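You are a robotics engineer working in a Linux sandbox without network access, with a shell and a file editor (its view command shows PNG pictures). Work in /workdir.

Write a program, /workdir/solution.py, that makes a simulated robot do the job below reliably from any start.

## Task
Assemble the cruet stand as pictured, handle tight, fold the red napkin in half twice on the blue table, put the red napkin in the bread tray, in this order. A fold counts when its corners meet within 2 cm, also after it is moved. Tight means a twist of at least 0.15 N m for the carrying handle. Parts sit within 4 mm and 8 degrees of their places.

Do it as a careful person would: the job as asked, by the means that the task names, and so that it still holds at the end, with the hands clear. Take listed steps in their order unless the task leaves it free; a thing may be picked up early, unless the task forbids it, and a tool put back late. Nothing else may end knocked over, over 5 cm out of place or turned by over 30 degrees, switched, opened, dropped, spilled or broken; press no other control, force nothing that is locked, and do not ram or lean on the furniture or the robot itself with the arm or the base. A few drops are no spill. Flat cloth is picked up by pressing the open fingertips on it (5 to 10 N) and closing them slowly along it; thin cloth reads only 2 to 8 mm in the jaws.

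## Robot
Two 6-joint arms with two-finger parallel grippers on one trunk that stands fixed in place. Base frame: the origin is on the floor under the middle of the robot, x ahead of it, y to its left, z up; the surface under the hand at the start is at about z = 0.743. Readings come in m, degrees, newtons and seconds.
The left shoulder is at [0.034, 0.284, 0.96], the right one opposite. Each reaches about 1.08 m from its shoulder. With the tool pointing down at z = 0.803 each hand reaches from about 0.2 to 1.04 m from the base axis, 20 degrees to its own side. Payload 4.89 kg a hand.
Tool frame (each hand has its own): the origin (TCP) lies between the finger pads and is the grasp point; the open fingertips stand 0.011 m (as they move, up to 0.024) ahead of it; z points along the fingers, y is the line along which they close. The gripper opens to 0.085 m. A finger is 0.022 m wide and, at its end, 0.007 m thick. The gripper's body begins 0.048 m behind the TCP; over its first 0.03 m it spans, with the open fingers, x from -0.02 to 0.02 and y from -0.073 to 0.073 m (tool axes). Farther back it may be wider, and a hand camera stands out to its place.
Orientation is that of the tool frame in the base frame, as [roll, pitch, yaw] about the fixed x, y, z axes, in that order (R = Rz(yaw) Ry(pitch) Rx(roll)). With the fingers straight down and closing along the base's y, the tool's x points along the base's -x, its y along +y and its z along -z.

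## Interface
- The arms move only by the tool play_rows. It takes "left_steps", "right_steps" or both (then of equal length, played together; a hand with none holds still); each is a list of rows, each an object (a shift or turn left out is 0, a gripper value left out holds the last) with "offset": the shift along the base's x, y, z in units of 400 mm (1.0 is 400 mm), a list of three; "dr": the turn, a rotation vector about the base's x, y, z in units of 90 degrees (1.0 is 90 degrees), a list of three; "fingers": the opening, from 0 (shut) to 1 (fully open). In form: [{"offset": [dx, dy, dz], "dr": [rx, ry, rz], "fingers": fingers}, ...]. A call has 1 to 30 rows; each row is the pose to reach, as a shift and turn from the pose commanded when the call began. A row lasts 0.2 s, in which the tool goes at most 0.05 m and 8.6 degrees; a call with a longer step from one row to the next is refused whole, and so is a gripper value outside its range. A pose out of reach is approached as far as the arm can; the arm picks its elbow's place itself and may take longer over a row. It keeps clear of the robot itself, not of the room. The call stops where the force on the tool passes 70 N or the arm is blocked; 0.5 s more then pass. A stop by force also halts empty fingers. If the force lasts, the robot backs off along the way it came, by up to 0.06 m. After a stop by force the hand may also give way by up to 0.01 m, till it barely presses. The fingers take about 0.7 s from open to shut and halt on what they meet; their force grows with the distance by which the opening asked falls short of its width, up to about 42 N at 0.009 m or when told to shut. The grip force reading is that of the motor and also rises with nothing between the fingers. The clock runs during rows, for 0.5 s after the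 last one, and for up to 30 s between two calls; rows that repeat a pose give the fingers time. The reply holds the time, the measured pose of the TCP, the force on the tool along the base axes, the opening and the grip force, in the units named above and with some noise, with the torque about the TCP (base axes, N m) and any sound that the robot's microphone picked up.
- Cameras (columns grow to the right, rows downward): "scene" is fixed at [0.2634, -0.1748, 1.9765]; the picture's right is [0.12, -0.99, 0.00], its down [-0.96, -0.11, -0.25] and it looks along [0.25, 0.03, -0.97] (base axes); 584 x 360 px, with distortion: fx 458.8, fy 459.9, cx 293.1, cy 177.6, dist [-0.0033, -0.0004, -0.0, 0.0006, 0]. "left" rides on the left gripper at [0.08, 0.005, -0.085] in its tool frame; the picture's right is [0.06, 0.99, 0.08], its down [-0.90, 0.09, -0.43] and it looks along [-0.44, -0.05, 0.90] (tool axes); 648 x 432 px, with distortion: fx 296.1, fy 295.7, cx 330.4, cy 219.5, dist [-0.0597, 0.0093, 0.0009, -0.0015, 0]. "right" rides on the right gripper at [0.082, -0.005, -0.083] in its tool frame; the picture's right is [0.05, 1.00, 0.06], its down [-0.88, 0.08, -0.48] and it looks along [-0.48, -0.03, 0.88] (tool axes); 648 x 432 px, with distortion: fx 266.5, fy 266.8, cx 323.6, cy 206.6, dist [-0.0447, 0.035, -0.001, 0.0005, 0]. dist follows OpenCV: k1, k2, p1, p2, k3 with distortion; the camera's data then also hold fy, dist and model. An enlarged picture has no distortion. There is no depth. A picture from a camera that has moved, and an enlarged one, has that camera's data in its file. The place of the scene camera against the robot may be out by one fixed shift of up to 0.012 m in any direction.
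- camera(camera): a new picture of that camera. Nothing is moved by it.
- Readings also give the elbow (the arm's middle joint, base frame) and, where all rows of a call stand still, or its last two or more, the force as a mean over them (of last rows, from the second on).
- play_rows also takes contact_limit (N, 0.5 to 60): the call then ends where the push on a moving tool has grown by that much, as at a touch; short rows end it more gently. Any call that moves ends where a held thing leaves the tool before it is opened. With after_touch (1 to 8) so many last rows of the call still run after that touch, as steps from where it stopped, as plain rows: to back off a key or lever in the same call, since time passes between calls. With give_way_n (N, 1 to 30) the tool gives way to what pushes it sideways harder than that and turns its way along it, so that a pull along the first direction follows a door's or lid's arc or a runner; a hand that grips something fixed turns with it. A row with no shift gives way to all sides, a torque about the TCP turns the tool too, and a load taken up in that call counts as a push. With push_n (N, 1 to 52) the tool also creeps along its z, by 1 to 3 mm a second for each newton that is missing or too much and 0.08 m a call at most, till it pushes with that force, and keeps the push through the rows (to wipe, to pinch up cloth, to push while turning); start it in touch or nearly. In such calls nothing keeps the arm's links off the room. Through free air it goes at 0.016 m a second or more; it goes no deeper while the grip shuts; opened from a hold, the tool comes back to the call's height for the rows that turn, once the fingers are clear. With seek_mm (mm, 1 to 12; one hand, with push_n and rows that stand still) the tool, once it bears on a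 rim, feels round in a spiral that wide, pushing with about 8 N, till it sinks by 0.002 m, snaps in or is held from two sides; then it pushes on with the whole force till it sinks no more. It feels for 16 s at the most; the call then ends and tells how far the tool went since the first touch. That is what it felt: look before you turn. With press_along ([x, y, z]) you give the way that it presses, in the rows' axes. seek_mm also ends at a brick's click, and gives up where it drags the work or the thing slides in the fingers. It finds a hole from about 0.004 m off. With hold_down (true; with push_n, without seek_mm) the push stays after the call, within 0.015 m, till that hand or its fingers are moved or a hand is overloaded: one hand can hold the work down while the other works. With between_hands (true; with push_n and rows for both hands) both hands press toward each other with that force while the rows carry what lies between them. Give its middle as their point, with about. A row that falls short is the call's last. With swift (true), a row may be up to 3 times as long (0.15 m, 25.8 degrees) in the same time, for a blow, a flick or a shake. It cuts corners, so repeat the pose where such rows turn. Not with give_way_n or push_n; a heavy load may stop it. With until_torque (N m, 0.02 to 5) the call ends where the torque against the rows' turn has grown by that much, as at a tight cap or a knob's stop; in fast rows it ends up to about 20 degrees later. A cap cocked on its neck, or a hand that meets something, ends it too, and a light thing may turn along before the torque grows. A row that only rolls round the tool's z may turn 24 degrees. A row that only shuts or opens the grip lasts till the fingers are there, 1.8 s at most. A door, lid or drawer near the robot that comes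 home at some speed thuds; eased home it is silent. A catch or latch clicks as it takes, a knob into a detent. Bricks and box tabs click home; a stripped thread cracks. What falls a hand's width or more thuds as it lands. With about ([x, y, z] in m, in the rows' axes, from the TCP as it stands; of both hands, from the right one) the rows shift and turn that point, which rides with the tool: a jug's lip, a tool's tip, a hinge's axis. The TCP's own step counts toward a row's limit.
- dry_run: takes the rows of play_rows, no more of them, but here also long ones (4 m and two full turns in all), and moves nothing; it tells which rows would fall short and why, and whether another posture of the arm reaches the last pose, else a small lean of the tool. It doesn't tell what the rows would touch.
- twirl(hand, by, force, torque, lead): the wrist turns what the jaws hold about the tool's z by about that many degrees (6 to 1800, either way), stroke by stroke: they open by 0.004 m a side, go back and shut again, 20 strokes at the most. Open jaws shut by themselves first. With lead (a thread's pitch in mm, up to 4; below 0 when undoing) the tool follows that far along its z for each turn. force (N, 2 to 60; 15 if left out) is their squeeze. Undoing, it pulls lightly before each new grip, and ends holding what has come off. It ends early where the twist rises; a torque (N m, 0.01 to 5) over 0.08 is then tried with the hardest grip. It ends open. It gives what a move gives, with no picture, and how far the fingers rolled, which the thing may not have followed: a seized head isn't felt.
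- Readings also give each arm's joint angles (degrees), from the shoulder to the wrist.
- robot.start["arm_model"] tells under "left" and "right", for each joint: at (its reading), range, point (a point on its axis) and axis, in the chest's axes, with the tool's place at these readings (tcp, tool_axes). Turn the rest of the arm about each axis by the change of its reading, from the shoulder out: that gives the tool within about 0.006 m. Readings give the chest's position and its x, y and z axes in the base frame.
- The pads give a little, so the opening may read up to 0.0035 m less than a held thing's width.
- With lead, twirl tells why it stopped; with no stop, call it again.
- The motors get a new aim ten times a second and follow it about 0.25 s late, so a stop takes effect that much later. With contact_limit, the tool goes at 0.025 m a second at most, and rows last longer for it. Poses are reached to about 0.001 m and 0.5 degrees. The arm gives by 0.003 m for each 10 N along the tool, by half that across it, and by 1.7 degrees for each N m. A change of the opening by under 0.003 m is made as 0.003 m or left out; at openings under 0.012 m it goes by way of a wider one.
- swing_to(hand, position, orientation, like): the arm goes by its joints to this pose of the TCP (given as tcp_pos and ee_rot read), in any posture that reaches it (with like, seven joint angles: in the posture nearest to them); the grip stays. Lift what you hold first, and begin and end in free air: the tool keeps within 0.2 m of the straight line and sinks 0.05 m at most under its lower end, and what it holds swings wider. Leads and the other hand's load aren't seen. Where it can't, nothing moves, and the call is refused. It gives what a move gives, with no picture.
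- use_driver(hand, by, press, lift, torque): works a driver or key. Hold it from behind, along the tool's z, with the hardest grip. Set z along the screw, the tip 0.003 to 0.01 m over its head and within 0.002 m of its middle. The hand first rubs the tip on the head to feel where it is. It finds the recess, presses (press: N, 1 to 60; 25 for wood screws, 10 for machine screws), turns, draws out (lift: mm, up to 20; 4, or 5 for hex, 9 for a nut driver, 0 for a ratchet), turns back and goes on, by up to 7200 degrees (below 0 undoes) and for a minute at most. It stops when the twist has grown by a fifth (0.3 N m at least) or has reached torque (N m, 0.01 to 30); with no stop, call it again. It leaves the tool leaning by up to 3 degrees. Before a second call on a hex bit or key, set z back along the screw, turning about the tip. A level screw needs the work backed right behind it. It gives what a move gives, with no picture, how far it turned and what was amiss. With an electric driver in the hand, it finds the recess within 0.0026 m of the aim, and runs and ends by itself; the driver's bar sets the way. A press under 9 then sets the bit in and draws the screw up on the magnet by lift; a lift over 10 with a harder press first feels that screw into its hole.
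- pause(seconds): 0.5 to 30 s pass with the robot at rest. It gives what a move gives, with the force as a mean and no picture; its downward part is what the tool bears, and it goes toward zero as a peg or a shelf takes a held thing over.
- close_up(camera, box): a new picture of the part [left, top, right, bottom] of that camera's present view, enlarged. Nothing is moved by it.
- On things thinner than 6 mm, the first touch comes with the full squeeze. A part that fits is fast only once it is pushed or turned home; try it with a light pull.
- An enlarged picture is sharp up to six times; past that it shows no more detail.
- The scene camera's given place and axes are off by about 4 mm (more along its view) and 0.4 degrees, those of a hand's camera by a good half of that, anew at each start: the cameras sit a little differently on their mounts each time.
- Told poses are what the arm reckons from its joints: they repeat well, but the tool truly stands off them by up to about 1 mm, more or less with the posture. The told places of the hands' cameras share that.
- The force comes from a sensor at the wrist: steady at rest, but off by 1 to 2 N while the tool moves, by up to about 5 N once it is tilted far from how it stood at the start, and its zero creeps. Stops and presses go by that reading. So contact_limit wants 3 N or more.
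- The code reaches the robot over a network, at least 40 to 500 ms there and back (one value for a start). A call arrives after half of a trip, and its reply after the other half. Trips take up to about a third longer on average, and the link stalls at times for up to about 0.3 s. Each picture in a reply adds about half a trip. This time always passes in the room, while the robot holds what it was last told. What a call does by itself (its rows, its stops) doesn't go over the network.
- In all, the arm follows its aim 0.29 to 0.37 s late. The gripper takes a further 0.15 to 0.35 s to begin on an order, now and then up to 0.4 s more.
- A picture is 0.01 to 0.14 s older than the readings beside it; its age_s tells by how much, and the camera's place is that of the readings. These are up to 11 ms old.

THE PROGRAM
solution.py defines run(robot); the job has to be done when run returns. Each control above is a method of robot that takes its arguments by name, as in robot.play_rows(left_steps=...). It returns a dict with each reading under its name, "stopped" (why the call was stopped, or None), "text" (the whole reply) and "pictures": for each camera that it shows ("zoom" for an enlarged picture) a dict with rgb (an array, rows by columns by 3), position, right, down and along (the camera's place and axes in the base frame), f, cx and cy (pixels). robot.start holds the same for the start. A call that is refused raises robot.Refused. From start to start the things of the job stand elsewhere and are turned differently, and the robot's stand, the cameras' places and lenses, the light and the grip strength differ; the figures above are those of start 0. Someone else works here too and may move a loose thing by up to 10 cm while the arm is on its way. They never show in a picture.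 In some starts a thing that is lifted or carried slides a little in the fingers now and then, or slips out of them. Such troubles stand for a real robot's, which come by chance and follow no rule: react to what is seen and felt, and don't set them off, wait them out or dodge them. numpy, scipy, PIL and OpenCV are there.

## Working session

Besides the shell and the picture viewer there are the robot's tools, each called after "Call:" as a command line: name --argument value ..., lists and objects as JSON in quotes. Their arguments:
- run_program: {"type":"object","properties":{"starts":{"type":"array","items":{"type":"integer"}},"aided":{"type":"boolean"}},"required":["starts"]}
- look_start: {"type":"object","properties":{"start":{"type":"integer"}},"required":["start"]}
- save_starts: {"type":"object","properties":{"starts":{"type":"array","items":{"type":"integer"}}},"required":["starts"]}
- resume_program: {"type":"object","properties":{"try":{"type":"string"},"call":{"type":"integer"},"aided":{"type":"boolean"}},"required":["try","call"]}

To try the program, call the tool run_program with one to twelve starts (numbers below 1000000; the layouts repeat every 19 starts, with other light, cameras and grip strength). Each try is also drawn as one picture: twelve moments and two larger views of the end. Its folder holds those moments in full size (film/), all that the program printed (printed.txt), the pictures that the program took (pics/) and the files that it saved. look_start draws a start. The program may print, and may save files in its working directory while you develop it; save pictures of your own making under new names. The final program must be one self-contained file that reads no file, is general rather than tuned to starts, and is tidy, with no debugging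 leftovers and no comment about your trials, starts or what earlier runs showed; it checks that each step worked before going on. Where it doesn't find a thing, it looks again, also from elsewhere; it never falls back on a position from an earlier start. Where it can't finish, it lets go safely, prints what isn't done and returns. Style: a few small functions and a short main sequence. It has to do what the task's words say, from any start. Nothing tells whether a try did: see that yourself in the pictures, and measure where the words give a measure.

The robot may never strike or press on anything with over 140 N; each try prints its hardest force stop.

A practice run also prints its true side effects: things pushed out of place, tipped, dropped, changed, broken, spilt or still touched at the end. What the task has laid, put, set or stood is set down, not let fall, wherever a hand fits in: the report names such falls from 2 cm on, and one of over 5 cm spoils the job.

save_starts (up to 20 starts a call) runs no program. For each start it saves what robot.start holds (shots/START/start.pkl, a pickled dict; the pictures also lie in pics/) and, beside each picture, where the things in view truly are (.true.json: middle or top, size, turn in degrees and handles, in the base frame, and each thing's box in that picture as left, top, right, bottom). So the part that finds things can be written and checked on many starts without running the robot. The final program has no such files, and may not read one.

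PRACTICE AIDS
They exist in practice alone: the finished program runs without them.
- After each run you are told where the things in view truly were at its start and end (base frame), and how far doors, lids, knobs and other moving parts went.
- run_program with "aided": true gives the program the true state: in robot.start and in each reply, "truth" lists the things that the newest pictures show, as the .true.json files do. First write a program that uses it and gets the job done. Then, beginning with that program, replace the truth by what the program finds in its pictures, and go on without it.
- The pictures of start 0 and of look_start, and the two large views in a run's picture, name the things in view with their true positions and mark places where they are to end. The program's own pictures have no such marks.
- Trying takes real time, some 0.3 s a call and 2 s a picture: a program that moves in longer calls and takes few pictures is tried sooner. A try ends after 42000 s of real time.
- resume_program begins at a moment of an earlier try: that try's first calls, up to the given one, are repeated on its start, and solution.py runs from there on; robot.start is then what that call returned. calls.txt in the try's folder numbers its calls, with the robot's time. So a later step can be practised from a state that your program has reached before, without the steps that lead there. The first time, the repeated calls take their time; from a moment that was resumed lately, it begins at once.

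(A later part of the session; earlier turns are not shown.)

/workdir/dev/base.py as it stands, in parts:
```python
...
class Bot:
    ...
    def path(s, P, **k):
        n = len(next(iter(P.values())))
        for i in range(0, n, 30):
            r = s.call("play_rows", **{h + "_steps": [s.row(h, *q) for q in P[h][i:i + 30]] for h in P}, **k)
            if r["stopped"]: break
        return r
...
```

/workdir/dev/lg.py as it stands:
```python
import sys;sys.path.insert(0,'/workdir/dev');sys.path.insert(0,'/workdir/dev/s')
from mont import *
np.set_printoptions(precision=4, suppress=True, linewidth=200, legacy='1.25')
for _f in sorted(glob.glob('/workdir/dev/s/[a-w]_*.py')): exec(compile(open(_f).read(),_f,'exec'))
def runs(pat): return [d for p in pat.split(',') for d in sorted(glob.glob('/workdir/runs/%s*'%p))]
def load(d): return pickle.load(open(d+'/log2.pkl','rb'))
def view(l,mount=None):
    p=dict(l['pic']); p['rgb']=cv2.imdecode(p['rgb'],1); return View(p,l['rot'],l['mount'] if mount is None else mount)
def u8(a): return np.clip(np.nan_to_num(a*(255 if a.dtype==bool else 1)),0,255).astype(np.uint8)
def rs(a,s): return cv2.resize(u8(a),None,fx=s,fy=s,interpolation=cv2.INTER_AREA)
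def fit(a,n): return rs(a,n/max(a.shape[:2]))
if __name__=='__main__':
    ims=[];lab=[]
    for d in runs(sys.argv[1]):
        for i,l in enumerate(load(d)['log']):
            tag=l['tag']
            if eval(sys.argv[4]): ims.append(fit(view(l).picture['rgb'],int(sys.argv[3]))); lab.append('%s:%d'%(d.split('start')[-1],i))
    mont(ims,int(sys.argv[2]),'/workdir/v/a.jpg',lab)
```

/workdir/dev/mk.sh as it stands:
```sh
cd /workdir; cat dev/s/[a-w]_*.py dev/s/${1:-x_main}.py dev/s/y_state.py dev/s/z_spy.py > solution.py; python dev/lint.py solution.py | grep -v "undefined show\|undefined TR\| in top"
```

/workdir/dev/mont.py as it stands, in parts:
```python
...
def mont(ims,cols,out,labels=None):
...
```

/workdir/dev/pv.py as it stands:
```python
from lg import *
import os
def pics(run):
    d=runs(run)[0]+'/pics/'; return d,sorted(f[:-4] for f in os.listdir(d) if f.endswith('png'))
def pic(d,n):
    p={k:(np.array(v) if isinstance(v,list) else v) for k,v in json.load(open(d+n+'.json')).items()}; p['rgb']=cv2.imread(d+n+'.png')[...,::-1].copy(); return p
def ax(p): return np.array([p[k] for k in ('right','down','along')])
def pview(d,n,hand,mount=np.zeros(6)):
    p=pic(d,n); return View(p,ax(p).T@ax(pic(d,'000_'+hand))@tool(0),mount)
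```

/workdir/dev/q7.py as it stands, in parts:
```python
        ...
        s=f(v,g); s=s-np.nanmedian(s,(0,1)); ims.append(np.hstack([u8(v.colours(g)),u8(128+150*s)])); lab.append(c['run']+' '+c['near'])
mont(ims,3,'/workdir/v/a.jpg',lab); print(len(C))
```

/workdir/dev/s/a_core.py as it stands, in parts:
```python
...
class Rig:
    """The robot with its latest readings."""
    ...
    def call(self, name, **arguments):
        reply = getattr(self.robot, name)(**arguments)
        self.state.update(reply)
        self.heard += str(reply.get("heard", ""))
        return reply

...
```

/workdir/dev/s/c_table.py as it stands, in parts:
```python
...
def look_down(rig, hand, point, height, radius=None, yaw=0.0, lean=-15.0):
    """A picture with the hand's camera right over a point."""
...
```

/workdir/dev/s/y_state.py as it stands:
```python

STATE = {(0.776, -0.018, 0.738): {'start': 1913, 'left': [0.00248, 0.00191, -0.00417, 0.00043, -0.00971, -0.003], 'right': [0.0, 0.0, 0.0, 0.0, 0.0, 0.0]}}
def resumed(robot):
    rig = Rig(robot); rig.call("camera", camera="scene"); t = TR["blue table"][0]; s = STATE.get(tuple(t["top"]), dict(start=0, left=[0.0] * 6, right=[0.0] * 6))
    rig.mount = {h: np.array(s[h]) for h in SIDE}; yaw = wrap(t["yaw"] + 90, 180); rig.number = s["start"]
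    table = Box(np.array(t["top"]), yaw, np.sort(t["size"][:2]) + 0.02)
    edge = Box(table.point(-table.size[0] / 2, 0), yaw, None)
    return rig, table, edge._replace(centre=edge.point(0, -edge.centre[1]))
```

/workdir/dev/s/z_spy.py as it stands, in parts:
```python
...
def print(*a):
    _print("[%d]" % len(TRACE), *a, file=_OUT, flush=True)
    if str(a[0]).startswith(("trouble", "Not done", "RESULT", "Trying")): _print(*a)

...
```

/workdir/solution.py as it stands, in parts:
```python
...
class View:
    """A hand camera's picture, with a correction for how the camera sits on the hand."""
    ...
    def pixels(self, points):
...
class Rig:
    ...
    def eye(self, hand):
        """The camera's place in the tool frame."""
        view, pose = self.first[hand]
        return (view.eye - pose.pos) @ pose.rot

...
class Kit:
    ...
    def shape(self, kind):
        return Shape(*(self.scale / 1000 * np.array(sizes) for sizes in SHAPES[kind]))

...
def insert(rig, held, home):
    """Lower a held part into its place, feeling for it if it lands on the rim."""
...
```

Call:
run_program --starts '[7604,7605,7606,7608,7610,7612,7613,7615,7616,7617,7618,9514]'

```text
start 7604: the program ran to its end; ended at 723 s after 334 calls; force stops 0; side effects: none; picture: runs/078_start7604/film.png
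truly, at the start (base frame, m): cruet stand middle [0.763, 0.178, 0.757], turned -92.0 degrees; oil cruet middle [0.577, 0.238, 0.787], turned -179.0 degrees; vinegar cruet middle [0.549, 0.326, 0.787], turned 145.0 degrees; salt pot middle [0.645, 0.308, 0.765], turned -119.0 degrees; paprika pot middle [0.551, 0.104, 0.765], turned -127.0 degrees; cork stopper middle [0.656, 0.172, 0.749], turned -52.0 degrees; cork stopper middle [0.622, 0.103, 0.749], turned 15.0 degrees; carrying handle middle [0.834, 0.334, 0.804], turned -87.0 degrees; red napkin middle [0.659, -0.136, 0.737], its own corners [[0.499, 0.037, 0.737], [0.488, -0.285, 0.737], [0.811, -0.302, 0.737], [0.821, 0.021, 0.737]], 100% lying open; blue table top [0.747, -0.099, 0.737], turned -93.0 degrees; bread tray inside top [0.629, -0.435, 0.742], turned -106.0 degrees; bread tray middle [0.629, -0.435, 0.749], turned -106.0 degrees
truly, at the end (base frame, m): cruet stand middle [0.77, 0.179, 0.757], turned -95.0 degrees; oil cruet middle [0.808, 0.222, 0.8], turned -77.0 degrees; vinegar cruet middle [0.8, 0.128, 0.8], turned 145.0 degrees; salt pot middle [0.734, 0.229, 0.777], turned -119.0 degrees; paprika pot middle [0.726, 0.136, 0.777], turned -127.0 degrees; cork stopper middle [0.8, 0.128, 0.851], turned -52.0 degrees; cork stopper middle [0.808, 0.222, 0.851], turned 16.0 degrees; carrying handle middle [0.77, 0.179, 0.832], turned 125.0 degrees; red napkin middle [0.623, -0.432, 0.746], its own corners [[0.717, -0.386, 0.744], [0.714, -0.383, 0.744], [0.72, -0.385, 0.743], [0.722, -0.392, 0.742]], 27% lying open; blue table top [0.747, -0.099, 0.737], turned -93.0 degrees; bread tray inside top [0.629, -0.435, 0.742], turned -106.0 degrees; tumbler middle [0.587, 0.599, 0.783], turned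 125.0 degrees; bread tray middle [0.629, -0.435, 0.749], turned -106.0 degrees; red tape gun middle [0.704, 0.512, 0.766], turned 23.0 degrees
truly, parts that move: brown carton back top flap turns from 90 (shut) to 0 (open) degrees: 0 at the start, 0 to 0 on the way, 0 at the end; brown carton right top flap turns from 90 (shut) to 0 (open) degrees: -0 at the start, -0 to -0 on the way, -0 at the end
Trying again: the oil cruet does not go home

start 7605: the program ran to its end; ended at 593 s after 278 calls; force stops 0; side effects: none; picture: runs/078_start7605/film.png
truly, at the start (base frame, m): cruet stand middle [0.75, 0.205, 0.767], turned -96.0 degrees; oil cruet middle [0.78, 0.426, 0.794], turned -137.0 degrees; vinegar cruet middle [0.63, 0.343, 0.794], turned 48.0 degrees; salt pot middle [0.553, 0.254, 0.774], turned -87.0 degrees; paprika pot middle [0.619, 0.266, 0.774], turned 90.0 degrees; cork stopper middle [0.628, 0.167, 0.76], turned 133.0 degrees; cork stopper middle [0.554, 0.151, 0.76], turned 64.0 degrees; carrying handle middle [0.73, 0.335, 0.808], turned -51.0 degrees; red napkin middle [0.632, -0.091, 0.75], its own corners [[0.447, 0.056, 0.75], [0.486, -0.265, 0.75], [0.808, -0.232, 0.75], [0.768, 0.089, 0.75]], 100% lying open; blue table top [0.746, -0.065, 0.749], turned -89.0 degrees; bread tray inside top [0.589, -0.397, 0.754], turned -87.0 degrees; bread tray middle [0.589, -0.397, 0.762], turned -87.0 degrees; red tape gun middle [0.617, 0.566, 0.778], turned 42.0 degrees; cruet leaflet middle [0.943, 0.2, 0.881], turned -87.0 degrees; address book middle [0.907, 0.543, 0.755], turned -130.0 degrees
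truly, at the end (base frame, m): cruet stand middle [0.751, 0.206, 0.767], turned -95.0 degrees; oil cruet middle [0.784, 0.244, 0.805], turned -137.0 degrees; vinegar cruet middle [0.777, 0.163, 0.805], turned 47.0 degrees; salt pot middle [0.72, 0.251, 0.785], turned -87.0 degrees; paprika pot middle [0.712, 0.169, 0.785], turned 90.0 degrees; cork stopper middle [0.777, 0.163, 0.849], turned 133.0 degrees; carrying handle middle [0.751, 0.206, 0.832], turned 0.0 degrees; red napkin middle [0.586, -0.399, 0.758], its own corners [[0.655, -0.322, 0.757], [0.654, -0.321, 0.756], [0.659, -0.32, 0.755], [0.66, -0.323, 0.755]], 27% lying open; blue table top [0.746, -0.065, 0.749], turned -89.0 degrees; bread tray inside top [0.589, -0.397, 0.754], turned -87.0 degrees; bread tray middle [0.589, -0.397, 0.762], turned -87.0 degrees; red tape gun middle [0.617, 0.566, 0.778], turned 42.0 degrees
truly, parts that move: brown carton right top flap turns from 90 (shut) to 0 (open) degrees: -0 at the start, -0 to -0 on the way, -0 at the end; brown carton back top flap turns from 90 (shut) to 0 (open) degrees: 0 at the start, 0 to 0 on the way, 0 at the end

start 7606: the program ran to its end; ended at 644 s after 285 calls; force stops 0; side effects: none; picture: runs/078_start7606/film.png
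truly, at the start (base frame, m): cruet stand middle [0.8, 0.176, 0.758], turned -91.0 degrees; oil cruet middle [0.647, 0.33, 0.789], turned 44.0 degrees; vinegar cruet middle [0.603, 0.192, 0.789], turned 32.0 degrees; salt pot middle [0.828, 0.354, 0.766], turned -141.0 degrees; paprika pot middle [0.677, 0.079, 0.766], turned 166.0 degrees; cork stopper middle [0.743, 0.303, 0.75], turned 90.0 degrees; cork stopper middle [0.615, 0.259, 0.75], turned 99.0 degrees; carrying handle middle [0.684, 0.194, 0.806], turned -70.0 degrees; red napkin middle [0.723, -0.11, 0.738], its own corners [[0.56, 0.061, 0.738], [0.554, -0.262, 0.738], [0.877, -0.274, 0.738], [0.882, 0.049, 0.738]], 100% lying open; blue table top [0.807, -0.11, 0.738], turned -90.0 degrees; bread tray inside top [0.686, -0.439, 0.743], turned -91.0 degrees; bread tray middle [0.686, -0.439, 0.751], turned -91.0 degrees; red tape gun middle [0.66, 0.563, 0.767], turned 8.0 degrees; cruet leaflet middle [1.007, 0.171, 0.877], turned -89.0 degrees; preserve jar middle [0.879, 0.576, 0.795], turned -164.0 degrees
truly, at the end (base frame, m): cruet stand middle [0.799, 0.177, 0.758], turned -91.0 degrees; oil cruet middle [0.834, 0.223, 0.802], turned 45.0 degrees; vinegar cruet middle [0.833, 0.128, 0.802], turned 32.0 degrees; salt pot middle [0.761, 0.225, 0.779], turned -141.0 degrees; paprika pot middle [0.758, 0.131, 0.779], turned 166.0 degrees; cork stopper middle [0.833, 0.128, 0.853], turned 90.0 degrees; cork stopper middle [0.834, 0.223, 0.853], turned 99.0 degrees; carrying handle middle [0.799, 0.177, 0.834], turned -65.0 degrees; red napkin middle [0.683, -0.44, 0.746], its own corners [[0.756, -0.367, 0.746], [0.76, -0.369, 0.745], [0.76, -0.369, 0.744], [0.76, -0.372, 0.743]], 27%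 lying open; blue table top [0.807, -0.11, 0.738], turned -90.0 degrees; bread tray inside top [0.686, -0.439, 0.743], turned -91.0 degrees; bread tray middle [0.686, -0.439, 0.751], turned -91.0 degrees; red tape gun middle [0.66, 0.563, 0.767], turned 8.0 degrees
truly, parts that move: brown carton right bottom flap turns from 90 (shut) to 0 (open) degrees: -0 at the start, -0 to -0 on the way, -0 at the end; brown carton back bottom flap turns from 90 (shut) to 0 (open) degrees: 0 at the start, 0 to 0 on the way, 0 at the end; brown carton right wall turns from 90 (shut) to 0 (open) degrees: 2 at the start, 2 to 2 on the way, 2 at the end

start 7608: the program ran to its end; ended at 671 s after 280 calls; force stops 0; side effects: none; picture: runs/078_start7608/film.png
truly, at the start (base frame, m): cruet stand middle [0.744, 0.331, 0.762], turned -98.0 degrees; oil cruet middle [0.513, 0.396, 0.789], turned 149.0 degrees; vinegar cruet middle [0.817, 0.512, 0.789], turned 54.0 degrees; salt pot middle [0.599, 0.421, 0.769], turned -115.0 degrees; paprika pot middle [0.484, 0.145, 0.769], turned 166.0 degrees; cork stopper middle [0.708, 0.224, 0.755], turned -158.0 degrees; cork stopper middle [0.651, 0.374, 0.755], turned -152.0 degrees; carrying handle middle [0.677, 0.483, 0.804], turned -117.0 degrees; red napkin middle [0.683, 0.025, 0.744], its own corners [[0.509, 0.185, 0.745], [0.525, -0.138, 0.745], [0.847, -0.129, 0.745], [0.832, 0.194, 0.745]], 100% lying open; blue table top [0.763, 0.064, 0.744], turned -90.0 degrees; bread tray inside top [0.662, -0.266, 0.749], turned -83.0 degrees; bread tray middle [0.662, -0.266, 0.757], turned -83.0 degrees; syrup bottle middle [0.5, 0.696, 0.81], turned -120.0 degrees; craft bottle middle [0.691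, 0.698, 0.8], turned -38.0 degrees
truly, at the end (base frame, m): cruet stand middle [0.744, 0.332, 0.762], turned -96.0 degrees; oil cruet middle [0.778, 0.371, 0.8], turned 150.0 degrees; vinegar cruet middle [0.768, 0.288, 0.8], turned 54.0 degrees; salt pot middle [0.714, 0.377, 0.78], turned -114.0 degrees; paprika pot middle [0.705, 0.296, 0.78], turned 166.0 degrees; cork stopper middle [0.768, 0.288, 0.846], turned -158.0 degrees; cork stopper middle [0.778, 0.371, 0.846], turned -142.0 degrees; carrying handle middle [0.744, 0.332, 0.828], turned -54.0 degrees; red napkin middle [0.659, -0.267, 0.754], its own corners [[0.721, -0.181, 0.752], [0.718, -0.181, 0.751], [0.723, -0.179, 0.75], [0.725, -0.185, 0.75]], 27% lying open; blue table top [0.763, 0.064, 0.744], turned -90.0 degrees; bread tray inside top [0.662, -0.266, 0.749], turned -83.0 degrees; syrup bottle middle [0.5, 0.696, 0.81], turned -120.0 degrees; bread tray middle [0.662, -0.266, 0.757], turned -83.0 degrees; craft bottle middle [0.691, 0.698, 0.8], turned -38.0 degrees
truly, parts that move: brown carton right top flap turns from 90 (shut) to 0 (open) degrees: -0 at the start, -0 to -0 on the way, -0 at the end

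start 7610: the program ran to its end; ended at 674 s after 279 calls; force stops 0; side effects: none; picture: runs/078_start7610/film.png
truly, at the start (base frame, m): cruet stand middle [0.787, 0.09, 0.765], turned -83.0 degrees; oil cruet middle [0.813, 0.236, 0.792], turned -108.0 degrees; vinegar cruet middle [0.586, 0.244, 0.792], turned -155.0 degrees; salt pot middle [0.575, 0.057, 0.772], turned -123.0 degrees; paprika pot middle [0.668, 0.27, 0.772], turned 120.0 degrees; cork stopper middle [0.699, 0.197, 0.758], turned 141.0 degrees; cork stopper middle [0.606, 0.289, 0.758], turned -169.0 degrees; carrying handle middle [0.855, 0.285, 0.808], turned -105.0 degrees; red napkin middle [0.64, -0.206, 0.748], its own corners [[0.492, -0.022, 0.748], [0.459, -0.343, 0.748], [0.78, -0.383, 0.748], [0.813, -0.062, 0.748]], 100% lying open; blue table top [0.745, -0.177, 0.747], turned -95.0 degrees; bread tray inside top [0.689, -0.528, 0.752], turned -93.0 degrees; tumbler middle [0.635, 0.494, 0.793], turned -5.0 degrees; red tape gun middle [0.756, 0.45, 0.776], turned 57.0 degrees; cruet leaflet middle [0.973, 0.012, 0.882], turned -95.0 degrees
truly, at the end (base frame, m): cruet stand middle [0.788, 0.089, 0.765], turned -76.0 degrees; oil cruet middle [0.807, 0.136, 0.804], turned -108.0 degrees; vinegar cruet middle [0.828, 0.056, 0.804], turned -155.0 degrees; salt pot middle [0.744, 0.121, 0.784], turned -123.0 degrees; paprika pot middle [0.764, 0.04, 0.784], turned 120.0 degrees; cork stopper middle [0.828, 0.056, 0.85], turned 142.0 degrees; cork stopper middle [0.807, 0.136, 0.85], turned -167.0 degrees; carrying handle middle [0.788, 0.089, 0.832], turned 54.0 degrees; red napkin middle [0.683, -0.527, 0.758], its own corners [[0.764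, -0.462, 0.756], [0.76, -0.46, 0.756], [0.768, -0.459, 0.754], [0.768, -0.464, 0.753]], 27% lying open; blue table top [0.745, -0.177, 0.747], turned -95.0 degrees; bread tray inside top [0.689, -0.528, 0.752], turned -93.0 degrees; tumbler middle [0.635, 0.494, 0.793], turned -5.0 degrees; bread tray middle [0.689, -0.528, 0.76], turned -93.0 degrees; red tape gun middle [0.756, 0.45, 0.776], turned 57.0 degrees
truly, parts that move: brown carton right top flap turns from 90 (shut) to 0 (open) degrees: -0 at the start, -0 to -0 on the way, -0 at the end

start 7612: the program ran to its end; ended at 683 s after 322 calls; force stops 0; side effects: none; picture: runs/078_start7612/film.png
truly, at the start (base frame, m): cruet stand middle [0.822, 0.183, 0.75], turned -82.0 degrees; oil cruet middle [0.666, 0.242, 0.777], turned 90.0 degrees; vinegar cruet middle [0.671, 0.356, 0.777], turned 29.0 degrees; salt pot middle [0.693, 0.165, 0.757], turned 68.0 degrees; paprika pot middle [0.779, 0.38, 0.757], turned 81.0 degrees; cork stopper middle [0.808, 0.284, 0.743], turned 171.0 degrees; cork stopper middle [0.733, 0.335, 0.743], turned 34.0 degrees; carrying handle middle [0.913, 0.337, 0.792], turned -107.0 degrees; red napkin middle [0.73, -0.146, 0.732], its own corners [[0.556, 0.014, 0.732], [0.571, -0.309, 0.732], [0.894, -0.3, 0.732], [0.879, 0.023, 0.732]], 100% lying open; blue table top [0.836, -0.12, 0.732], turned -91.0 degrees; bread tray inside top [0.659, -0.434, 0.737], turned -91.0 degrees; red tape gun middle [0.721, 0.554, 0.761], turned 1.0 degrees; bread tray middle [0.659, -0.434, 0.745], turned -91.0 degrees; craft bottle middle [0.885, 0.589, 0.788], turned -129.0 degrees
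truly, at the end (base frame, m): cruet stand middle [0.822, 0.182, 0.75], turned -77.0 degrees; oil cruet middle [0.842, 0.228, 0.788], turned 91.0 degrees; vinegar cruet middle [0.86, 0.148, 0.788], turned 29.0 degrees; salt pot middle [0.778, 0.213, 0.768], turned 68.0 degrees; paprika pot middle [0.797, 0.134, 0.768], turned 111.0 degrees; cork stopper middle [0.842, 0.228, 0.834], turned 170.0 degrees; cork stopper middle [0.86, 0.148, 0.834], turned 34.0 degrees; carrying handle middle [0.822, 0.182, 0.816], turned 84.0 degrees; red napkin middle [0.655, -0.437, 0.741], its own corners [[0.731, -0.362, 0.74], [0.728, -0.362, 0.739], [0.732, -0.362, 0.738], [0.735, -0.368, 0.738]], 27% lying open; blue table top [0.836, -0.12, 0.732], turned -91.0 degrees; bread tray inside top [0.659, -0.434, 0.737], turned -91.0 degrees; bread tray middle [0.659, -0.434, 0.745], turned -91.0 degrees; red tape gun middle [0.721, 0.554, 0.761], turned 1.0 degrees
truly, parts that move: brown carton right top flap turns from 90 (shut) to 0 (open) degrees: -0 at the start, -0 to -0 on the way, -0 at the end; brown carton back top flap turns from 90 (shut) to 0 (open) degrees: 0 at the start, 0 to 0 on the way, 0 at the end
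Trying again: the paprika pot is not in the fingers

start 7613: the program ran to its end; ended at 566 s after 282 calls; force stops 0; side effects: none; picture: runs/078_start7613/film.png
truly, at the start (base frame, m): cruet stand middle [0.808, 0.219, 0.758], turned -96.0 degrees; oil cruet middle [0.629, 0.276, 0.787], turned -94.0 degrees; vinegar cruet middle [0.649, 0.361, 0.787], turned 73.0 degrees; salt pot middle [0.822, 0.354, 0.765], turned -68.0 degrees; paprika pot middle [0.51, 0.164, 0.765], turned -99.0 degrees; cork stopper middle [0.576, 0.225, 0.75], turned -53.0 degrees; cork stopper middle [0.617, 0.439, 0.75], turned -132.0 degrees; carrying handle middle [0.793, 0.418, 0.803], turned -97.0 degrees; red napkin middle [0.679, -0.047, 0.739], its own corners [[0.536, 0.141, 0.739], [0.494, -0.18, 0.739], [0.814, -0.228, 0.739], [0.855, 0.093, 0.739]], 100% lying open; blue table top [0.776, -0.018, 0.738], turned -94.0 degrees; bread tray inside top [0.607, -0.363, 0.744], turned -75.0 degrees; fig jar middle [0.573, 0.687, 0.803], turned 166.0 degrees; bread tray middle [0.607, -0.363, 0.752], turned -75.0 degrees; red tape gun middle [0.768, 0.646, 0.767], turned 24.0 degrees
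truly, at the end (base frame, m): cruet stand middle [0.808, 0.22, 0.758], turned -95.0 degrees; oil cruet middle [0.845, 0.26, 0.799], turned -93.0 degrees; vinegar cruet middle [0.837, 0.172, 0.799], turned 72.0 degrees; salt pot middle [0.774, 0.267, 0.777], turned -68.0 degrees; paprika pot middle [0.766, 0.178, 0.777], turned -99.0 degrees; cork stopper middle [0.837, 0.172, 0.848], turned -53.0 degrees; cork stopper middle [0.845, 0.26, 0.848], turned -132.0 degrees; carrying handle middle [0.808, 0.22, 0.829], turned -57.0 degrees; red napkin middle [0.603, -0.367, 0.748], its own corners [[0.653, -0.274, 0.747], [0.652, -0.275, 0.746], [0.655, -0.273, 0.745], [0.656, -0.277, 0.744]], 27% lying open; blue table top [0.776, -0.018, 0.738], turned -94.0 degrees; bread tray inside top [0.607, -0.363, 0.744], turned -75.0 degrees; bread tray middle [0.607, -0.363, 0.752], turned -75.0 degrees; fig jar middle [0.573, 0.687, 0.803], turned 166.0 degrees
truly, parts that move: brown carton right bottom flap turns from 90 (shut) to 0 (open) degrees: -0 at the start, -0 to -0 on the way, -0 at the end; brown carton right wall turns from 90 (shut) to 0 (open) degrees: 2 at the start, 2 to 2 on the way, 2 at the end

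start 7615: the program ran to its end; ended at 765 s after 319 calls; force stops 0; side effects: none; picture: runs/078_start7615/film.png
truly, at the start (base frame, m): cruet stand middle [0.712, 0.246, 0.754], turned -95.0 degrees; oil cruet middle [0.552, 0.168, 0.782], turned -63.0 degrees; vinegar cruet middle [0.626, 0.385, 0.782], turned 21.0 degrees; salt pot middle [0.787, 0.416, 0.761], turned -164.0 degrees; paprika pot middle [0.481, 0.197, 0.761], turned -166.0 degrees; cork stopper middle [0.508, 0.296, 0.746], turned 43.0 degrees; cork stopper middle [0.815, 0.288, 0.746], turned 16.0 degrees; carrying handle middle [0.688, 0.462, 0.798], turned -101.0 degrees; red napkin middle [0.666, -0.047, 0.735], its own corners [[0.5, 0.121, 0.736], [0.5, -0.202, 0.736], [0.823, -0.209, 0.736], [0.823, 0.115, 0.736]], 100% lying open; blue table top [0.749, -0.012, 0.735], turned -88.0 degrees; bread tray inside top [0.684, -0.354, 0.74], turned -77.0 degrees; cruet leaflet middle [0.938, 0.277, 0.868], turned -88.0 degrees; syrup bottle middle [0.739, 0.64, 0.801], turned 166.0 degrees; red tape gun middle [0.61, 0.63, 0.764], turned 70.0 degrees; bread tray middle [0.684, -0.354, 0.747], turned -77.0 degrees; tumbler middle [0.467, 0.656, 0.781], turned -141.0 degrees
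truly, at the end (base frame, m): cruet stand middle [0.714, 0.246, 0.754], turned -91.0 degrees; oil cruet middle [0.746, 0.29, 0.794], turned -63.0 degrees; vinegar cruet middle [0.745, 0.202, 0.794], turned 21.0 degrees; salt pot middle [0.678, 0.29, 0.773], turned 176.0 degrees; paprika pot middle [0.676, 0.204, 0.773], turned -167.0 degrees; cork stopper middle [0.746, 0.29, 0.842], turned 44.0 degrees; carrying handle middle [0.714, 0.246, 0.824], turned -141.0 degrees; red napkin middle [0.679, -0.355, 0.744], its own corners [[0.737, -0.268, 0.743], [0.735, -0.268, 0.742], [0.741, -0.266, 0.741], [0.743, -0.271, 0.74]], 27% lying open; blue table top [0.749, -0.012, 0.735], turned -88.0 degrees; bread tray inside top [0.684, -0.354, 0.74], turned -77.0 degrees; tumbler middle [0.467, 0.656, 0.781], turned -141.0 degrees; red tape gun middle [0.61, 0.63, 0.764], turned 70.0 degrees; bread tray middle [0.684, -0.354, 0.747], turned -77.0 degrees; syrup bottle middle [0.739, 0.64, 0.801], turned 166.0 degrees
Trying again: the salt pot is not in the fingers

start 7616: the program ran to its end; ended at 586 s after 280 calls; force stops 0; side effects: none; picture: runs/078_start7616/film.png
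truly, at the start (base frame, m): cruet stand middle [0.73, 0.119, 0.759], turned -86.0 degrees; oil cruet middle [0.466, 0.137, 0.788], turned 18.0 degrees; vinegar cruet middle [0.664, 0.331, 0.788], turned 19.0 degrees; salt pot middle [0.612, 0.182, 0.766], turned 172.0 degrees; paprika pot middle [0.615, 0.245, 0.766], turned -148.0 degrees; cork stopper middle [0.608, 0.085, 0.752], turned -62.0 degrees; cork stopper middle [0.607, 0.358, 0.752], turned 164.0 degrees; carrying handle middle [0.681, 0.254, 0.803], turned -78.0 degrees; red napkin middle [0.658, -0.156, 0.741], its own corners [[0.5, 0.02, 0.741], [0.484, -0.303, 0.741], [0.807, -0.325, 0.741], [0.822, -0.002, 0.741]], 100% lying open; blue table top [0.74, -0.119, 0.74], turned -94.0 degrees; bread tray inside top [0.618, -0.486, 0.746], turned -86.0 degrees; bread tray middle [0.618, -0.486, 0.754], turned -86.0 degrees; red tape gun middle [0.693, 0.593, 0.769], turned -5.0 degrees
truly, at the end (base frame, m): cruet stand middle [0.73, 0.12, 0.759], turned -84.0 degrees; oil cruet middle [0.757, 0.167, 0.799], turned 19.0 degrees; vinegar cruet middle [0.766, 0.08, 0.799], turned 18.0 degrees; salt pot middle [0.69, 0.16, 0.778], turned 172.0 degrees; paprika pot middle [0.698, 0.074, 0.778], turned -148.0 degrees; cork stopper middle [0.766, 0.08, 0.847], turned -63.0 degrees; cork stopper middle [0.757, 0.167, 0.847], turned 165.0 degrees; carrying handle middle [0.73, 0.12, 0.829], turned 63.0 degrees; red napkin middle [0.611, -0.488, 0.749], its own corners [[0.677, -0.405, 0.749], [0.68, -0.409, 0.748], [0.688, -0.409, 0.747], [0.686, -0.414, 0.746]], 27% lying open; blue table top [0.74, -0.119, 0.74], turned -94.0 degrees; bread tray inside top [0.618, -0.486, 0.746], turned -86.0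 degrees; bread tray middle [0.618, -0.486, 0.754], turned -86.0 degrees; red tape gun middle [0.693, 0.593, 0.769], turned -5.0 degrees

start 7617: the program ran to its end; ended at 672 s after 329 calls; force stops 0; side effects: none; picture: runs/078_start7617/film.png
truly, at the start (base frame, m): cruet stand middle [0.787, 0.253, 0.756], turned -45.0 degrees; oil cruet middle [0.874, 0.432, 0.785], turned 78.0 degrees; vinegar cruet middle [0.572, 0.368, 0.785], turned -47.0 degrees; salt pot middle [0.598, 0.198, 0.764], turned -124.0 degrees; paprika pot middle [0.667, 0.437, 0.764], turned 159.0 degrees; cork stopper middle [0.596, 0.269, 0.749], turned 175.0 degrees; cork stopper middle [0.542, 0.229, 0.749], turned -105.0 degrees; carrying handle middle [0.794, 0.402, 0.8], turned -55.0 degrees; red napkin middle [0.724, -0.051, 0.738], its own corners [[0.573, 0.132, 0.738], [0.544, -0.19, 0.738], [0.865, -0.226, 0.738], [0.894, 0.096, 0.738]], 100% lying open; blue table top [0.806, -0.015, 0.738], turned -91.0 degrees; bread tray inside top [0.724, -0.34, 0.743], turned -94.0 degrees; tumbler middle [0.622, 0.66, 0.784], turned 26.0 degrees; red tape gun middle [0.75, 0.701, 0.767], turned -42.0 degrees; bread tray middle [0.724, -0.34, 0.75], turned -94.0 degrees
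truly, at the end (base frame, m): cruet stand middle [0.787, 0.253, 0.756], turned -45.0 degrees; oil cruet middle [0.779, 0.306, 0.796], turned 78.0 degrees; vinegar cruet middle [0.841, 0.245, 0.796], turned -47.0 degrees; salt pot middle [0.73, 0.259, 0.775], turned -125.0 degrees; paprika pot middle [0.791, 0.198, 0.775], turned 159.0 degrees; cork stopper middle [0.841, 0.245, 0.844], turned 50.0 degrees; carrying handle middle [0.787, 0.253, 0.826], turned 113.0 degrees; red napkin middle [0.719, -0.345, 0.746], its own corners [[0.797, -0.274, 0.746], [0.796, -0.274, 0.745], [0.793, -0.27, 0.744], [0.791, -0.273, 0.743]], 27% lying open; blue table top [0.806, -0.015, 0.738], turned -91.0 degrees; bread tray inside top [0.724, -0.34, 0.743], turned -94.0 degrees; bread tray middle [0.724, -0.34, 0.75], turned -94.0 degrees
truly, parts that move: brown carton right bottom flap turns from 90 (shut) to 0 (open) degrees: -0 at the start, -0 to -0 on the way, -0 at the end
Trying again: the cork is not in the fingers

start 7618: the program ran to its end; ended at 636 s after 312 calls; force stops 0; side effects: none; picture: runs/078_start7618/film.png
truly, at the start (base frame, m): cruet stand middle [0.811, 0.261, 0.753], turned 86.0 degrees; oil cruet middle [0.925, 0.454, 0.78], turned 138.0 degrees; vinegar cruet middle [0.784, 0.437, 0.78], turned -35.0 degrees; salt pot middle [0.624, 0.268, 0.76], turned -4.0 degrees; paprika pot middle [0.706, 0.268, 0.76], turned 50.0 degrees; cork stopper middle [0.693, 0.35, 0.746], turned -9.0 degrees; cork stopper middle [0.614, 0.385, 0.746], turned 142.0 degrees; carrying handle middle [0.801, 0.39, 0.795], turned -80.0 degrees; red napkin middle [0.792, -0.049, 0.736], its own corners [[0.637, 0.129, 0.736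], [0.617, -0.193, 0.736], [0.938, -0.22, 0.736], [0.958, 0.103, 0.736]], 100% lying open; blue table top [0.878, -0.014, 0.736], turned -91.0 degrees; bread tray inside top [0.799, -0.356, 0.74], turned -115.0 degrees; syrup bottle middle [0.633, 0.662, 0.801], turned 96.0 degrees
truly, at the end (base frame, m): cruet stand middle [0.812, 0.262, 0.753], turned 88.0 degrees; oil cruet middle [0.781, 0.222, 0.792], turned 138.0 degrees; vinegar cruet middle [0.784, 0.303, 0.792], turned -36.0 degrees; salt pot middle [0.845, 0.22, 0.772], turned -4.0 degrees; paprika pot middle [0.847, 0.302, 0.772], turned -40.0 degrees; cork stopper middle [0.784, 0.303, 0.837], turned -17.0 degrees; cork stopper middle [0.781, 0.222, 0.837], turned 141.0 degrees; carrying handle middle [0.812, 0.262, 0.82], turned -18.0 degrees; red napkin middle [0.802, -0.353, 0.746], its own corners [[0.896, -0.322, 0.744], [0.896, -0.324, 0.744], [0.905, -0.322, 0.741], [0.904, -0.326, 0.741]], 28% lying open; blue table top [0.878, -0.014, 0.736], turned -91.0 degrees; bread tray inside top [0.799, -0.356, 0.74], turned -115.0 degrees; syrup bottle middle [0.633, 0.662, 0.801], turned 96.0 degrees
truly, parts that move: brown carton right wall turns from 90 (shut) to 0 (open) degrees: 2 at the start, 2 to 2 on the way, 2 at the end; brown carton back wall turns from 90 (shut) to 0 (open) degrees: 178 at the start, 178 to 178 on the way, 178 at the end; brown carton right bottom flap turns from 90 (shut) to 0 (open) degrees: -0 at the start, -0 to -0 on the way, -0 at the end; brown carton back bottom flap turns from 90 (shut) to 0 (open) degrees: 0 at the start, 0 to 0 on the way, 0 at the end
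Trying again: the cork is not in the fingers

start 9514: the program ran to its end; ended at 562 s after 280 calls; force stops 0; side effects: none; picture: runs/078_start9514/film.png
truly, at the start (base frame, m): cruet stand middle [0.693, 0.246, 0.749], turned -97.0 degrees; oil cruet middle [0.452, 0.228, 0.777], turned -63.0 degrees; vinegar cruet middle [0.575, 0.329, 0.777], turned -81.0 degrees; salt pot middle [0.526, 0.174, 0.756], turned -92.0 degrees; paprika pot middle [0.471, 0.374, 0.756], turned 50.0 degrees; cork stopper middle [0.569, 0.167, 0.742], turned -152.0 degrees; cork stopper middle [0.446, 0.427, 0.742], turned 109.0 degrees; carrying handle middle [0.722, 0.362, 0.793], turned -68.0 degrees; red napkin middle [0.633, -0.048, 0.731], its own corners [[0.47, 0.123, 0.731], [0.465, -0.2, 0.731], [0.788, -0.212, 0.731], [0.793, 0.111, 0.731]], 100% lying open; blue table top [0.713, -0.01, 0.731], turned -88.0 degrees; bread tray inside top [0.696, -0.346, 0.735], turned -82.0 degrees; bread tray middle [0.696, -0.346, 0.743], turned -82.0 degrees; red tape gun middle [0.546, 0.634, 0.76], turned 59.0 degrees
truly, at the end (base frame, m): cruet stand middle [0.694, 0.246, 0.749], turned -94.0 degrees; oil cruet middle [0.727, 0.287, 0.789], turned -63.0 degrees; vinegar cruet middle [0.722, 0.201, 0.789], turned -80.0 degrees; salt pot middle [0.661, 0.292, 0.768], turned -92.0 degrees; paprika pot middle [0.655, 0.206, 0.768], turned 50.0 degrees; cork stopper middle [0.722, 0.201, 0.836], turned -152.0 degrees; cork stopper middle [0.727, 0.287, 0.836], turned 109.0 degrees; carrying handle middle [0.694, 0.246, 0.818], turned 128.0 degrees; red napkin middle [0.693, -0.345, 0.741], its own corners [[0.755, -0.261, 0.739], [0.754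, -0.261, 0.738], [0.761, -0.259, 0.736], [0.765, -0.268, 0.736]], 28% lying open; blue table top [0.713, -0.01, 0.731], turned -88.0 degrees; bread tray inside top [0.696, -0.346, 0.735], turned -82.0 degrees; red tape gun middle [0.546, 0.634, 0.76], turned 59.0 degrees; bread tray middle [0.696, -0.346, 0.743], turned -82.0 degrees
```

```bash
cd /workdir; cmp solution.py dev/final_078.py && echo same; python - <<'E'
import sys, itertools; sys.path.insert(0,'dev')
from pv import *
C={7604:[[0.717,-0.386,0.744],[0.714,-0.383,0.744],[0.72,-0.385,0.743],[0.722,-0.392,0.742]],
7605:[[0.655,-0.322,0.757],[0.654,-0.321,0.756],[0.659,-0.32,0.755],[0.66,-0.323,0.755]],
7606:[[0.756,-0.367,0.746],[0.76,-0.369,0.745],[0.76,-0.369,0.744],[0.76,-0.372,0.743]],
7608:[[0.721,-0.181,0.752],[0.718,-0.181,0.751],[0.723,-0.179,0.75],[0.725,-0.185,0.75]],
7610:[[0.764,-0.462,0.756],[0.76,-0.46,0.756],[0.768,-0.459,0.754],[0.768,-0.464,0.753]],
7612:[[0.731,-0.362,0.74],[0.728,-0.362,0.739],[0.732,-0.362,0.738],[0.735,-0.368,0.738]],
7613:[[0.653,-0.274,0.747],[0.652,-0.275,0.746],[0.655,-0.273,0.745],[0.656,-0.277,0.744]],
7615:[[0.737,-0.268,0.743],[0.735,-0.268,0.742],[0.741,-0.266,0.741],[0.743,-0.271,0.74]],
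7616:[[0.677,-0.405,0.749],[0.68,-0.409,0.748],[0.688,-0.409,0.747],[0.686,-0.414,0.746]],
7617:[[0.797,-0.274,0.746],[0.796,-0.274,0.745],[0.793,-0.27,0.744],[0.791,-0.273,0.743]],
7618:[[0.896,-0.322,0.744],[0.896,-0.324,0.744],[0.905,-0.322,0.741],[0.904,-0.326,0.741]],
9514:[[0.755,-0.261,0.739],[0.754,-0.261,0.738],[0.761,-0.259,0.736],[0.765,-0.268,0.736]]}
print({k: round(1000*max(np.linalg.norm(np.subtract(a,b)) for a,b in itertools.combinations(c,2)),1) for k,c in C.items()})
ims=[];lab=[]
for r,p in (('7605',[0.784,0.244,0.85]),('7615',[0.745,0.202,0.843]),('7617',[0.779,0.306,0.845])):
    d,ns=pics('078_start'+r); p=np.array(p)
    z=[n for n in ns if n.endswith('zoom')]
    for n in ns[ns.index(z[-2])+1:-1]:
        v=pview(d,n,n.split('_')[1]); c,w=v.pixels(p); H,W=v.picture['rgb'].shape[:2]
        if 0<c<W and 0<w<H and (p-v.eye)@v.axes[2]>0.02:
            im=cv2.copyMakeBorder(v.picture['rgb'],70,70,70,70,0)[int(w):int(w)+140,int(c):int(c)+140]
            ims.append(cv2.resize(im,(280,280))); lab.append(r+' '+n)
    s=View(pic(d,'000_scene'),np.eye(3),np.zeros(6)); c,w=s.pixels(p)
    f=cv2.imread(sorted(glob.glob('runs/078_start%s/film/*'%r))[-1])[...,::-1]; k=f.shape[1]/s.picture['rgb'].shape[1]; c*=k; w*=k
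    im=cv2.copyMakeBorder(f,35,35,35,35,0)[int(w):int(w)+70,int(c):int(c)+70]
    ims.append(cv2.resize(im,(280,280),interpolation=cv2.INTER_CUBIC)); lab.append(r+' scene')
print(lab); mont(ims,4,'/workdir/v/a.jpg',lab)
E
```

```text
same
{7604: 12.2, 7605: 6.4, 7606: 7.1, 7608: 8.1, 7610: 9.4, 7612: 9.3, 7613: 5.2, 7615: 8.8, 7616: 13.1, 7617: 6.8, 7618: 9.7, 9514: 13.2}
['7605 scene', '7615 307_right', '7615 scene', '7617 scene']
```

View /workdir/v/a.jpg

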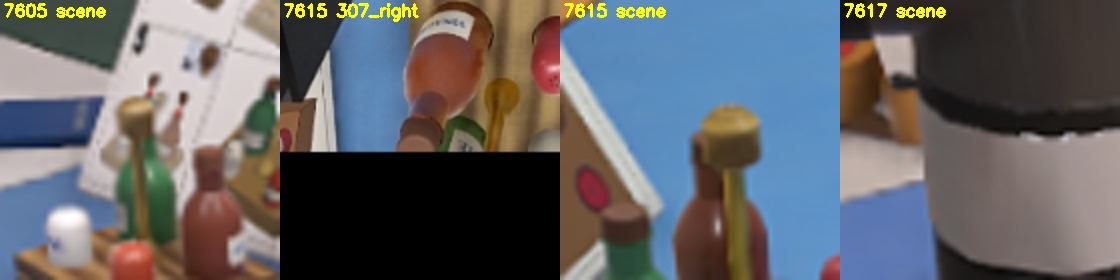

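```bash
cd /workdir; cat > dev/s/x_peek.py <<'E'


def run(robot):
    rig = Rig(robot); rig.call("camera", camera="scene")
    look_down(rig, "left", np.array([0.77, 0.24, 0.77]), 0.38)
    print("RESULT", [(k, t["centre"], t.get("tilt")) for k in TR if k.split()[-1] in ("stopper", "cruet", "pot", "handle") for t in TR[k]])
E
sh dev/mk.sh x_peek
```

```text
unused: ['find_table', 'assemble', 'front_edge', 'fold_once', 'fold_again', 'turn_to_edge', 'lay_in_tray', 'lies_in_tray', 'resumed'] lines 1360
```

Call:
resume_program --try "078_start7605" --call 278 --aided true

```text
start 7605: the program ran to its end; ended at 598 s after 5 calls; force stops 0; side effects: none; picture: runs/079_start7605/film.png
truly, at the start (base frame, m): cruet stand middle [0.75, 0.205, 0.767], turned -96.0 degrees; oil cruet middle [0.78, 0.426, 0.794], turned -137.0 degrees; vinegar cruet middle [0.63, 0.343, 0.794], turned 48.0 degrees; salt pot middle [0.553, 0.254, 0.774], turned -87.0 degrees; paprika pot middle [0.619, 0.266, 0.774], turned 90.0 degrees; cork stopper middle [0.628, 0.167, 0.76], turned 133.0 degrees; cork stopper middle [0.554, 0.151, 0.76], turned 64.0 degrees; carrying handle middle [0.73, 0.335, 0.808], turned -51.0 degrees; red napkin middle [0.632, -0.091, 0.75], its own corners [[0.447, 0.056, 0.75], [0.486, -0.265, 0.75], [0.808, -0.232, 0.75], [0.768, 0.089, 0.75]], 100% lying open; blue table top [0.746, -0.065, 0.749], turned -89.0 degrees; bread tray inside top [0.589, -0.397, 0.754], turned -87.0 degrees; bread tray middle [0.589, -0.397, 0.762], turned -87.0 degrees; red tape gun middle [0.617, 0.566, 0.778], turned 42.0 degrees; cruet leaflet middle [0.943, 0.2, 0.881], turned -87.0 degrees; address book middle [0.907, 0.543, 0.755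], turned -130.0 degrees
truly, at the end (base frame, m): cruet stand middle [0.751, 0.206, 0.767], turned -95.0 degrees; oil cruet middle [0.784, 0.244, 0.805], turned -137.0 degrees; vinegar cruet middle [0.777, 0.163, 0.805], turned 47.0 degrees; salt pot middle [0.72, 0.251, 0.785], turned -87.0 degrees; paprika pot middle [0.712, 0.169, 0.785], turned 90.0 degrees; cork stopper middle [0.777, 0.163, 0.849], turned 133.0 degrees; cork stopper middle [0.784, 0.244, 0.849], turned 64.0 degrees; carrying handle middle [0.751, 0.206, 0.832], turned 0.0 degrees; red napkin middle [0.586, -0.399, 0.758], its own corners [[0.655, -0.322, 0.757], [0.654, -0.321, 0.756], [0.659, -0.32, 0.755], [0.66, -0.323, 0.755]], 27% lying open; blue table top [0.746, -0.065, 0.749], turned -89.0 degrees; bread tray inside top [0.589, -0.397, 0.754], turned -87.0 degrees; cruet leaflet middle [0.943, 0.2, 0.881], turned -87.0 degrees; bread tray middle [0.589, -0.397, 0.762], turned -87.0 degrees; address book middle [0.907, 0.543, 0.755], turned -130.0 degrees; red tape gun middle [0.617, 0.566, 0.778], turned 42.0 degrees
truly, parts that move: brown carton right top flap turns from 90 (shut) to 0 (open) degrees: -0 at the start, -0 to -0 on the way, -0 at the end; brown carton back top flap turns from 90 (shut) to 0 (open) degrees: 0 at the start, 0 to 0 on the way, 0 at the end
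RESULT [('oil cruet', [0.784, 0.244, 0.805], 0), ('vinegar cruet', [0.777, 0.163, 0.805], 0), ('salt pot', [0.72, 0.251, 0.785], 0), ('paprika pot', [0.712, 0.169, 0.785], 0), ('cork stopper', [0.777, 0.163, 0.849], 0), ('cork stopper', [0.784, 0.244, 0.849], 0), ('carrying handle', [0.751, 0.206, 0.832], 0)]
```

Call:
resume_program --try "078_start7617" --call 329 --aided true

```text
start 7617: the program ran to its end; ended at 676 s after 5 calls; force stops 0; side effects: none; picture: runs/080_start7617/film.png
truly, at the start (base frame, m): cruet stand middle [0.787, 0.253, 0.756], turned -45.0 degrees; oil cruet middle [0.874, 0.432, 0.785], turned 78.0 degrees; vinegar cruet middle [0.572, 0.368, 0.785], turned -47.0 degrees; salt pot middle [0.598, 0.198, 0.764], turned -124.0 degrees; paprika pot middle [0.667, 0.437, 0.764], turned 159.0 degrees; cork stopper middle [0.596, 0.269, 0.749], turned 175.0 degrees; cork stopper middle [0.542, 0.229, 0.749], turned -105.0 degrees; carrying handle middle [0.794, 0.402, 0.8], turned -55.0 degrees; red napkin middle [0.724, -0.051, 0.738], its own corners [[0.573, 0.132, 0.738], [0.544, -0.19, 0.738], [0.865, -0.226, 0.738], [0.894, 0.096, 0.738]], 100% lying open; blue table top [0.806, -0.015, 0.738], turned -91.0 degrees; bread tray inside top [0.724, -0.34, 0.743], turned -94.0 degrees; tumbler middle [0.622, 0.66, 0.784], turned 26.0 degrees; red tape gun middle [0.75, 0.701, 0.767], turned -42.0 degrees; bread tray middle [0.724, -0.34, 0.75], turned -94.0 degrees
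truly, at the end (base frame, m): cruet stand middle [0.787, 0.253, 0.756], turned -45.0 degrees; oil cruet middle [0.779, 0.306, 0.796], turned 78.0 degrees; vinegar cruet middle [0.841, 0.245, 0.796], turned -47.0 degrees; salt pot middle [0.73, 0.259, 0.775], turned -125.0 degrees; paprika pot middle [0.791, 0.198, 0.775], turned 159.0 degrees; cork stopper middle [0.841, 0.245, 0.844], turned 50.0 degrees; cork stopper middle [0.779, 0.306, 0.844], turned -105.0 degrees; carrying handle middle [0.787, 0.253, 0.826], turned 113.0 degrees; red napkin middle [0.719, -0.345, 0.746], its own corners [[0.797, -0.274, 0.746], [0.796, -0.274, 0.745], [0.793, -0.27, 0.744], [0.791, -0.273, 0.743]], 27% lying open; blue table top [0.806, -0.015, 0.738], turned -91.0 degrees; bread tray inside top [0.724, -0.34, 0.743], turned -94.0 degrees; cruet leaflet middle [1.017, 0.252, 0.865], turned -92.0 degrees; bread tray middle [0.724, -0.34, 0.75], turned -94.0 degrees
truly, parts that move: brown carton right bottom flap turns from 90 (shut) to 0 (open) degrees: -0 at the start, -0 to -0 on the way, -0 at the end
RESULT [('oil cruet', [0.779, 0.306, 0.796], 0), ('vinegar cruet', [0.841, 0.245, 0.796], 0), ('salt pot', [0.73, 0.259, 0.775], 0), ('paprika pot', [0.791, 0.198, 0.775], 0), ('cork stopper', [0.841, 0.245, 0.844], 0), ('cork stopper', [0.779, 0.306, 0.844], 0), ('carrying handle', [0.787, 0.253, 0.826], 0)]
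```

```bash
cd /workdir; cp dev/final_078.py solution.py; cmp solution.py runs/078_start7605/solution.py && echo "final restored"; python -c "import ast;ast.parse(open('solution.py').read())"; grep -c DEV solution.py; tail -22 solution.py
```

```text
final restored
0

# ---------------------------------------------------------------- the job

def run(robot):
    rig = Rig(robot)
    to_do = ["assembling the cruet stand", "folding the napkin", "laying it in the bread tray"]
    try:
        table, napkin = persist(rig, 3, find_table, rig)
        stand = assemble(rig, table, napkin)
        to_do.pop(0)
        edge = persist(rig, 3, front_edge, rig, table)
        strip = persist(rig, 4, fold_once, rig, edge, napkin, stand)
        square = persist(rig, 4, fold_again, rig, edge, strip)
        square = persist(rig, 3, turn_to_edge, rig, edge, square)
        to_do.pop(0)
        tray = persist(rig, 4, lay_in_tray, rig, table, edge, square, stand)
        require(lies_in_tray(rig, tray), "the napkin does not lie folded in the tray")
    except (Failed, robot.Refused) as trouble:
        print(f"Not done: {', '.join(to_do)} ({trouble})")
    for hand in SIDE:
        with suppress(robot.Refused):
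            park(rig, hand)
```

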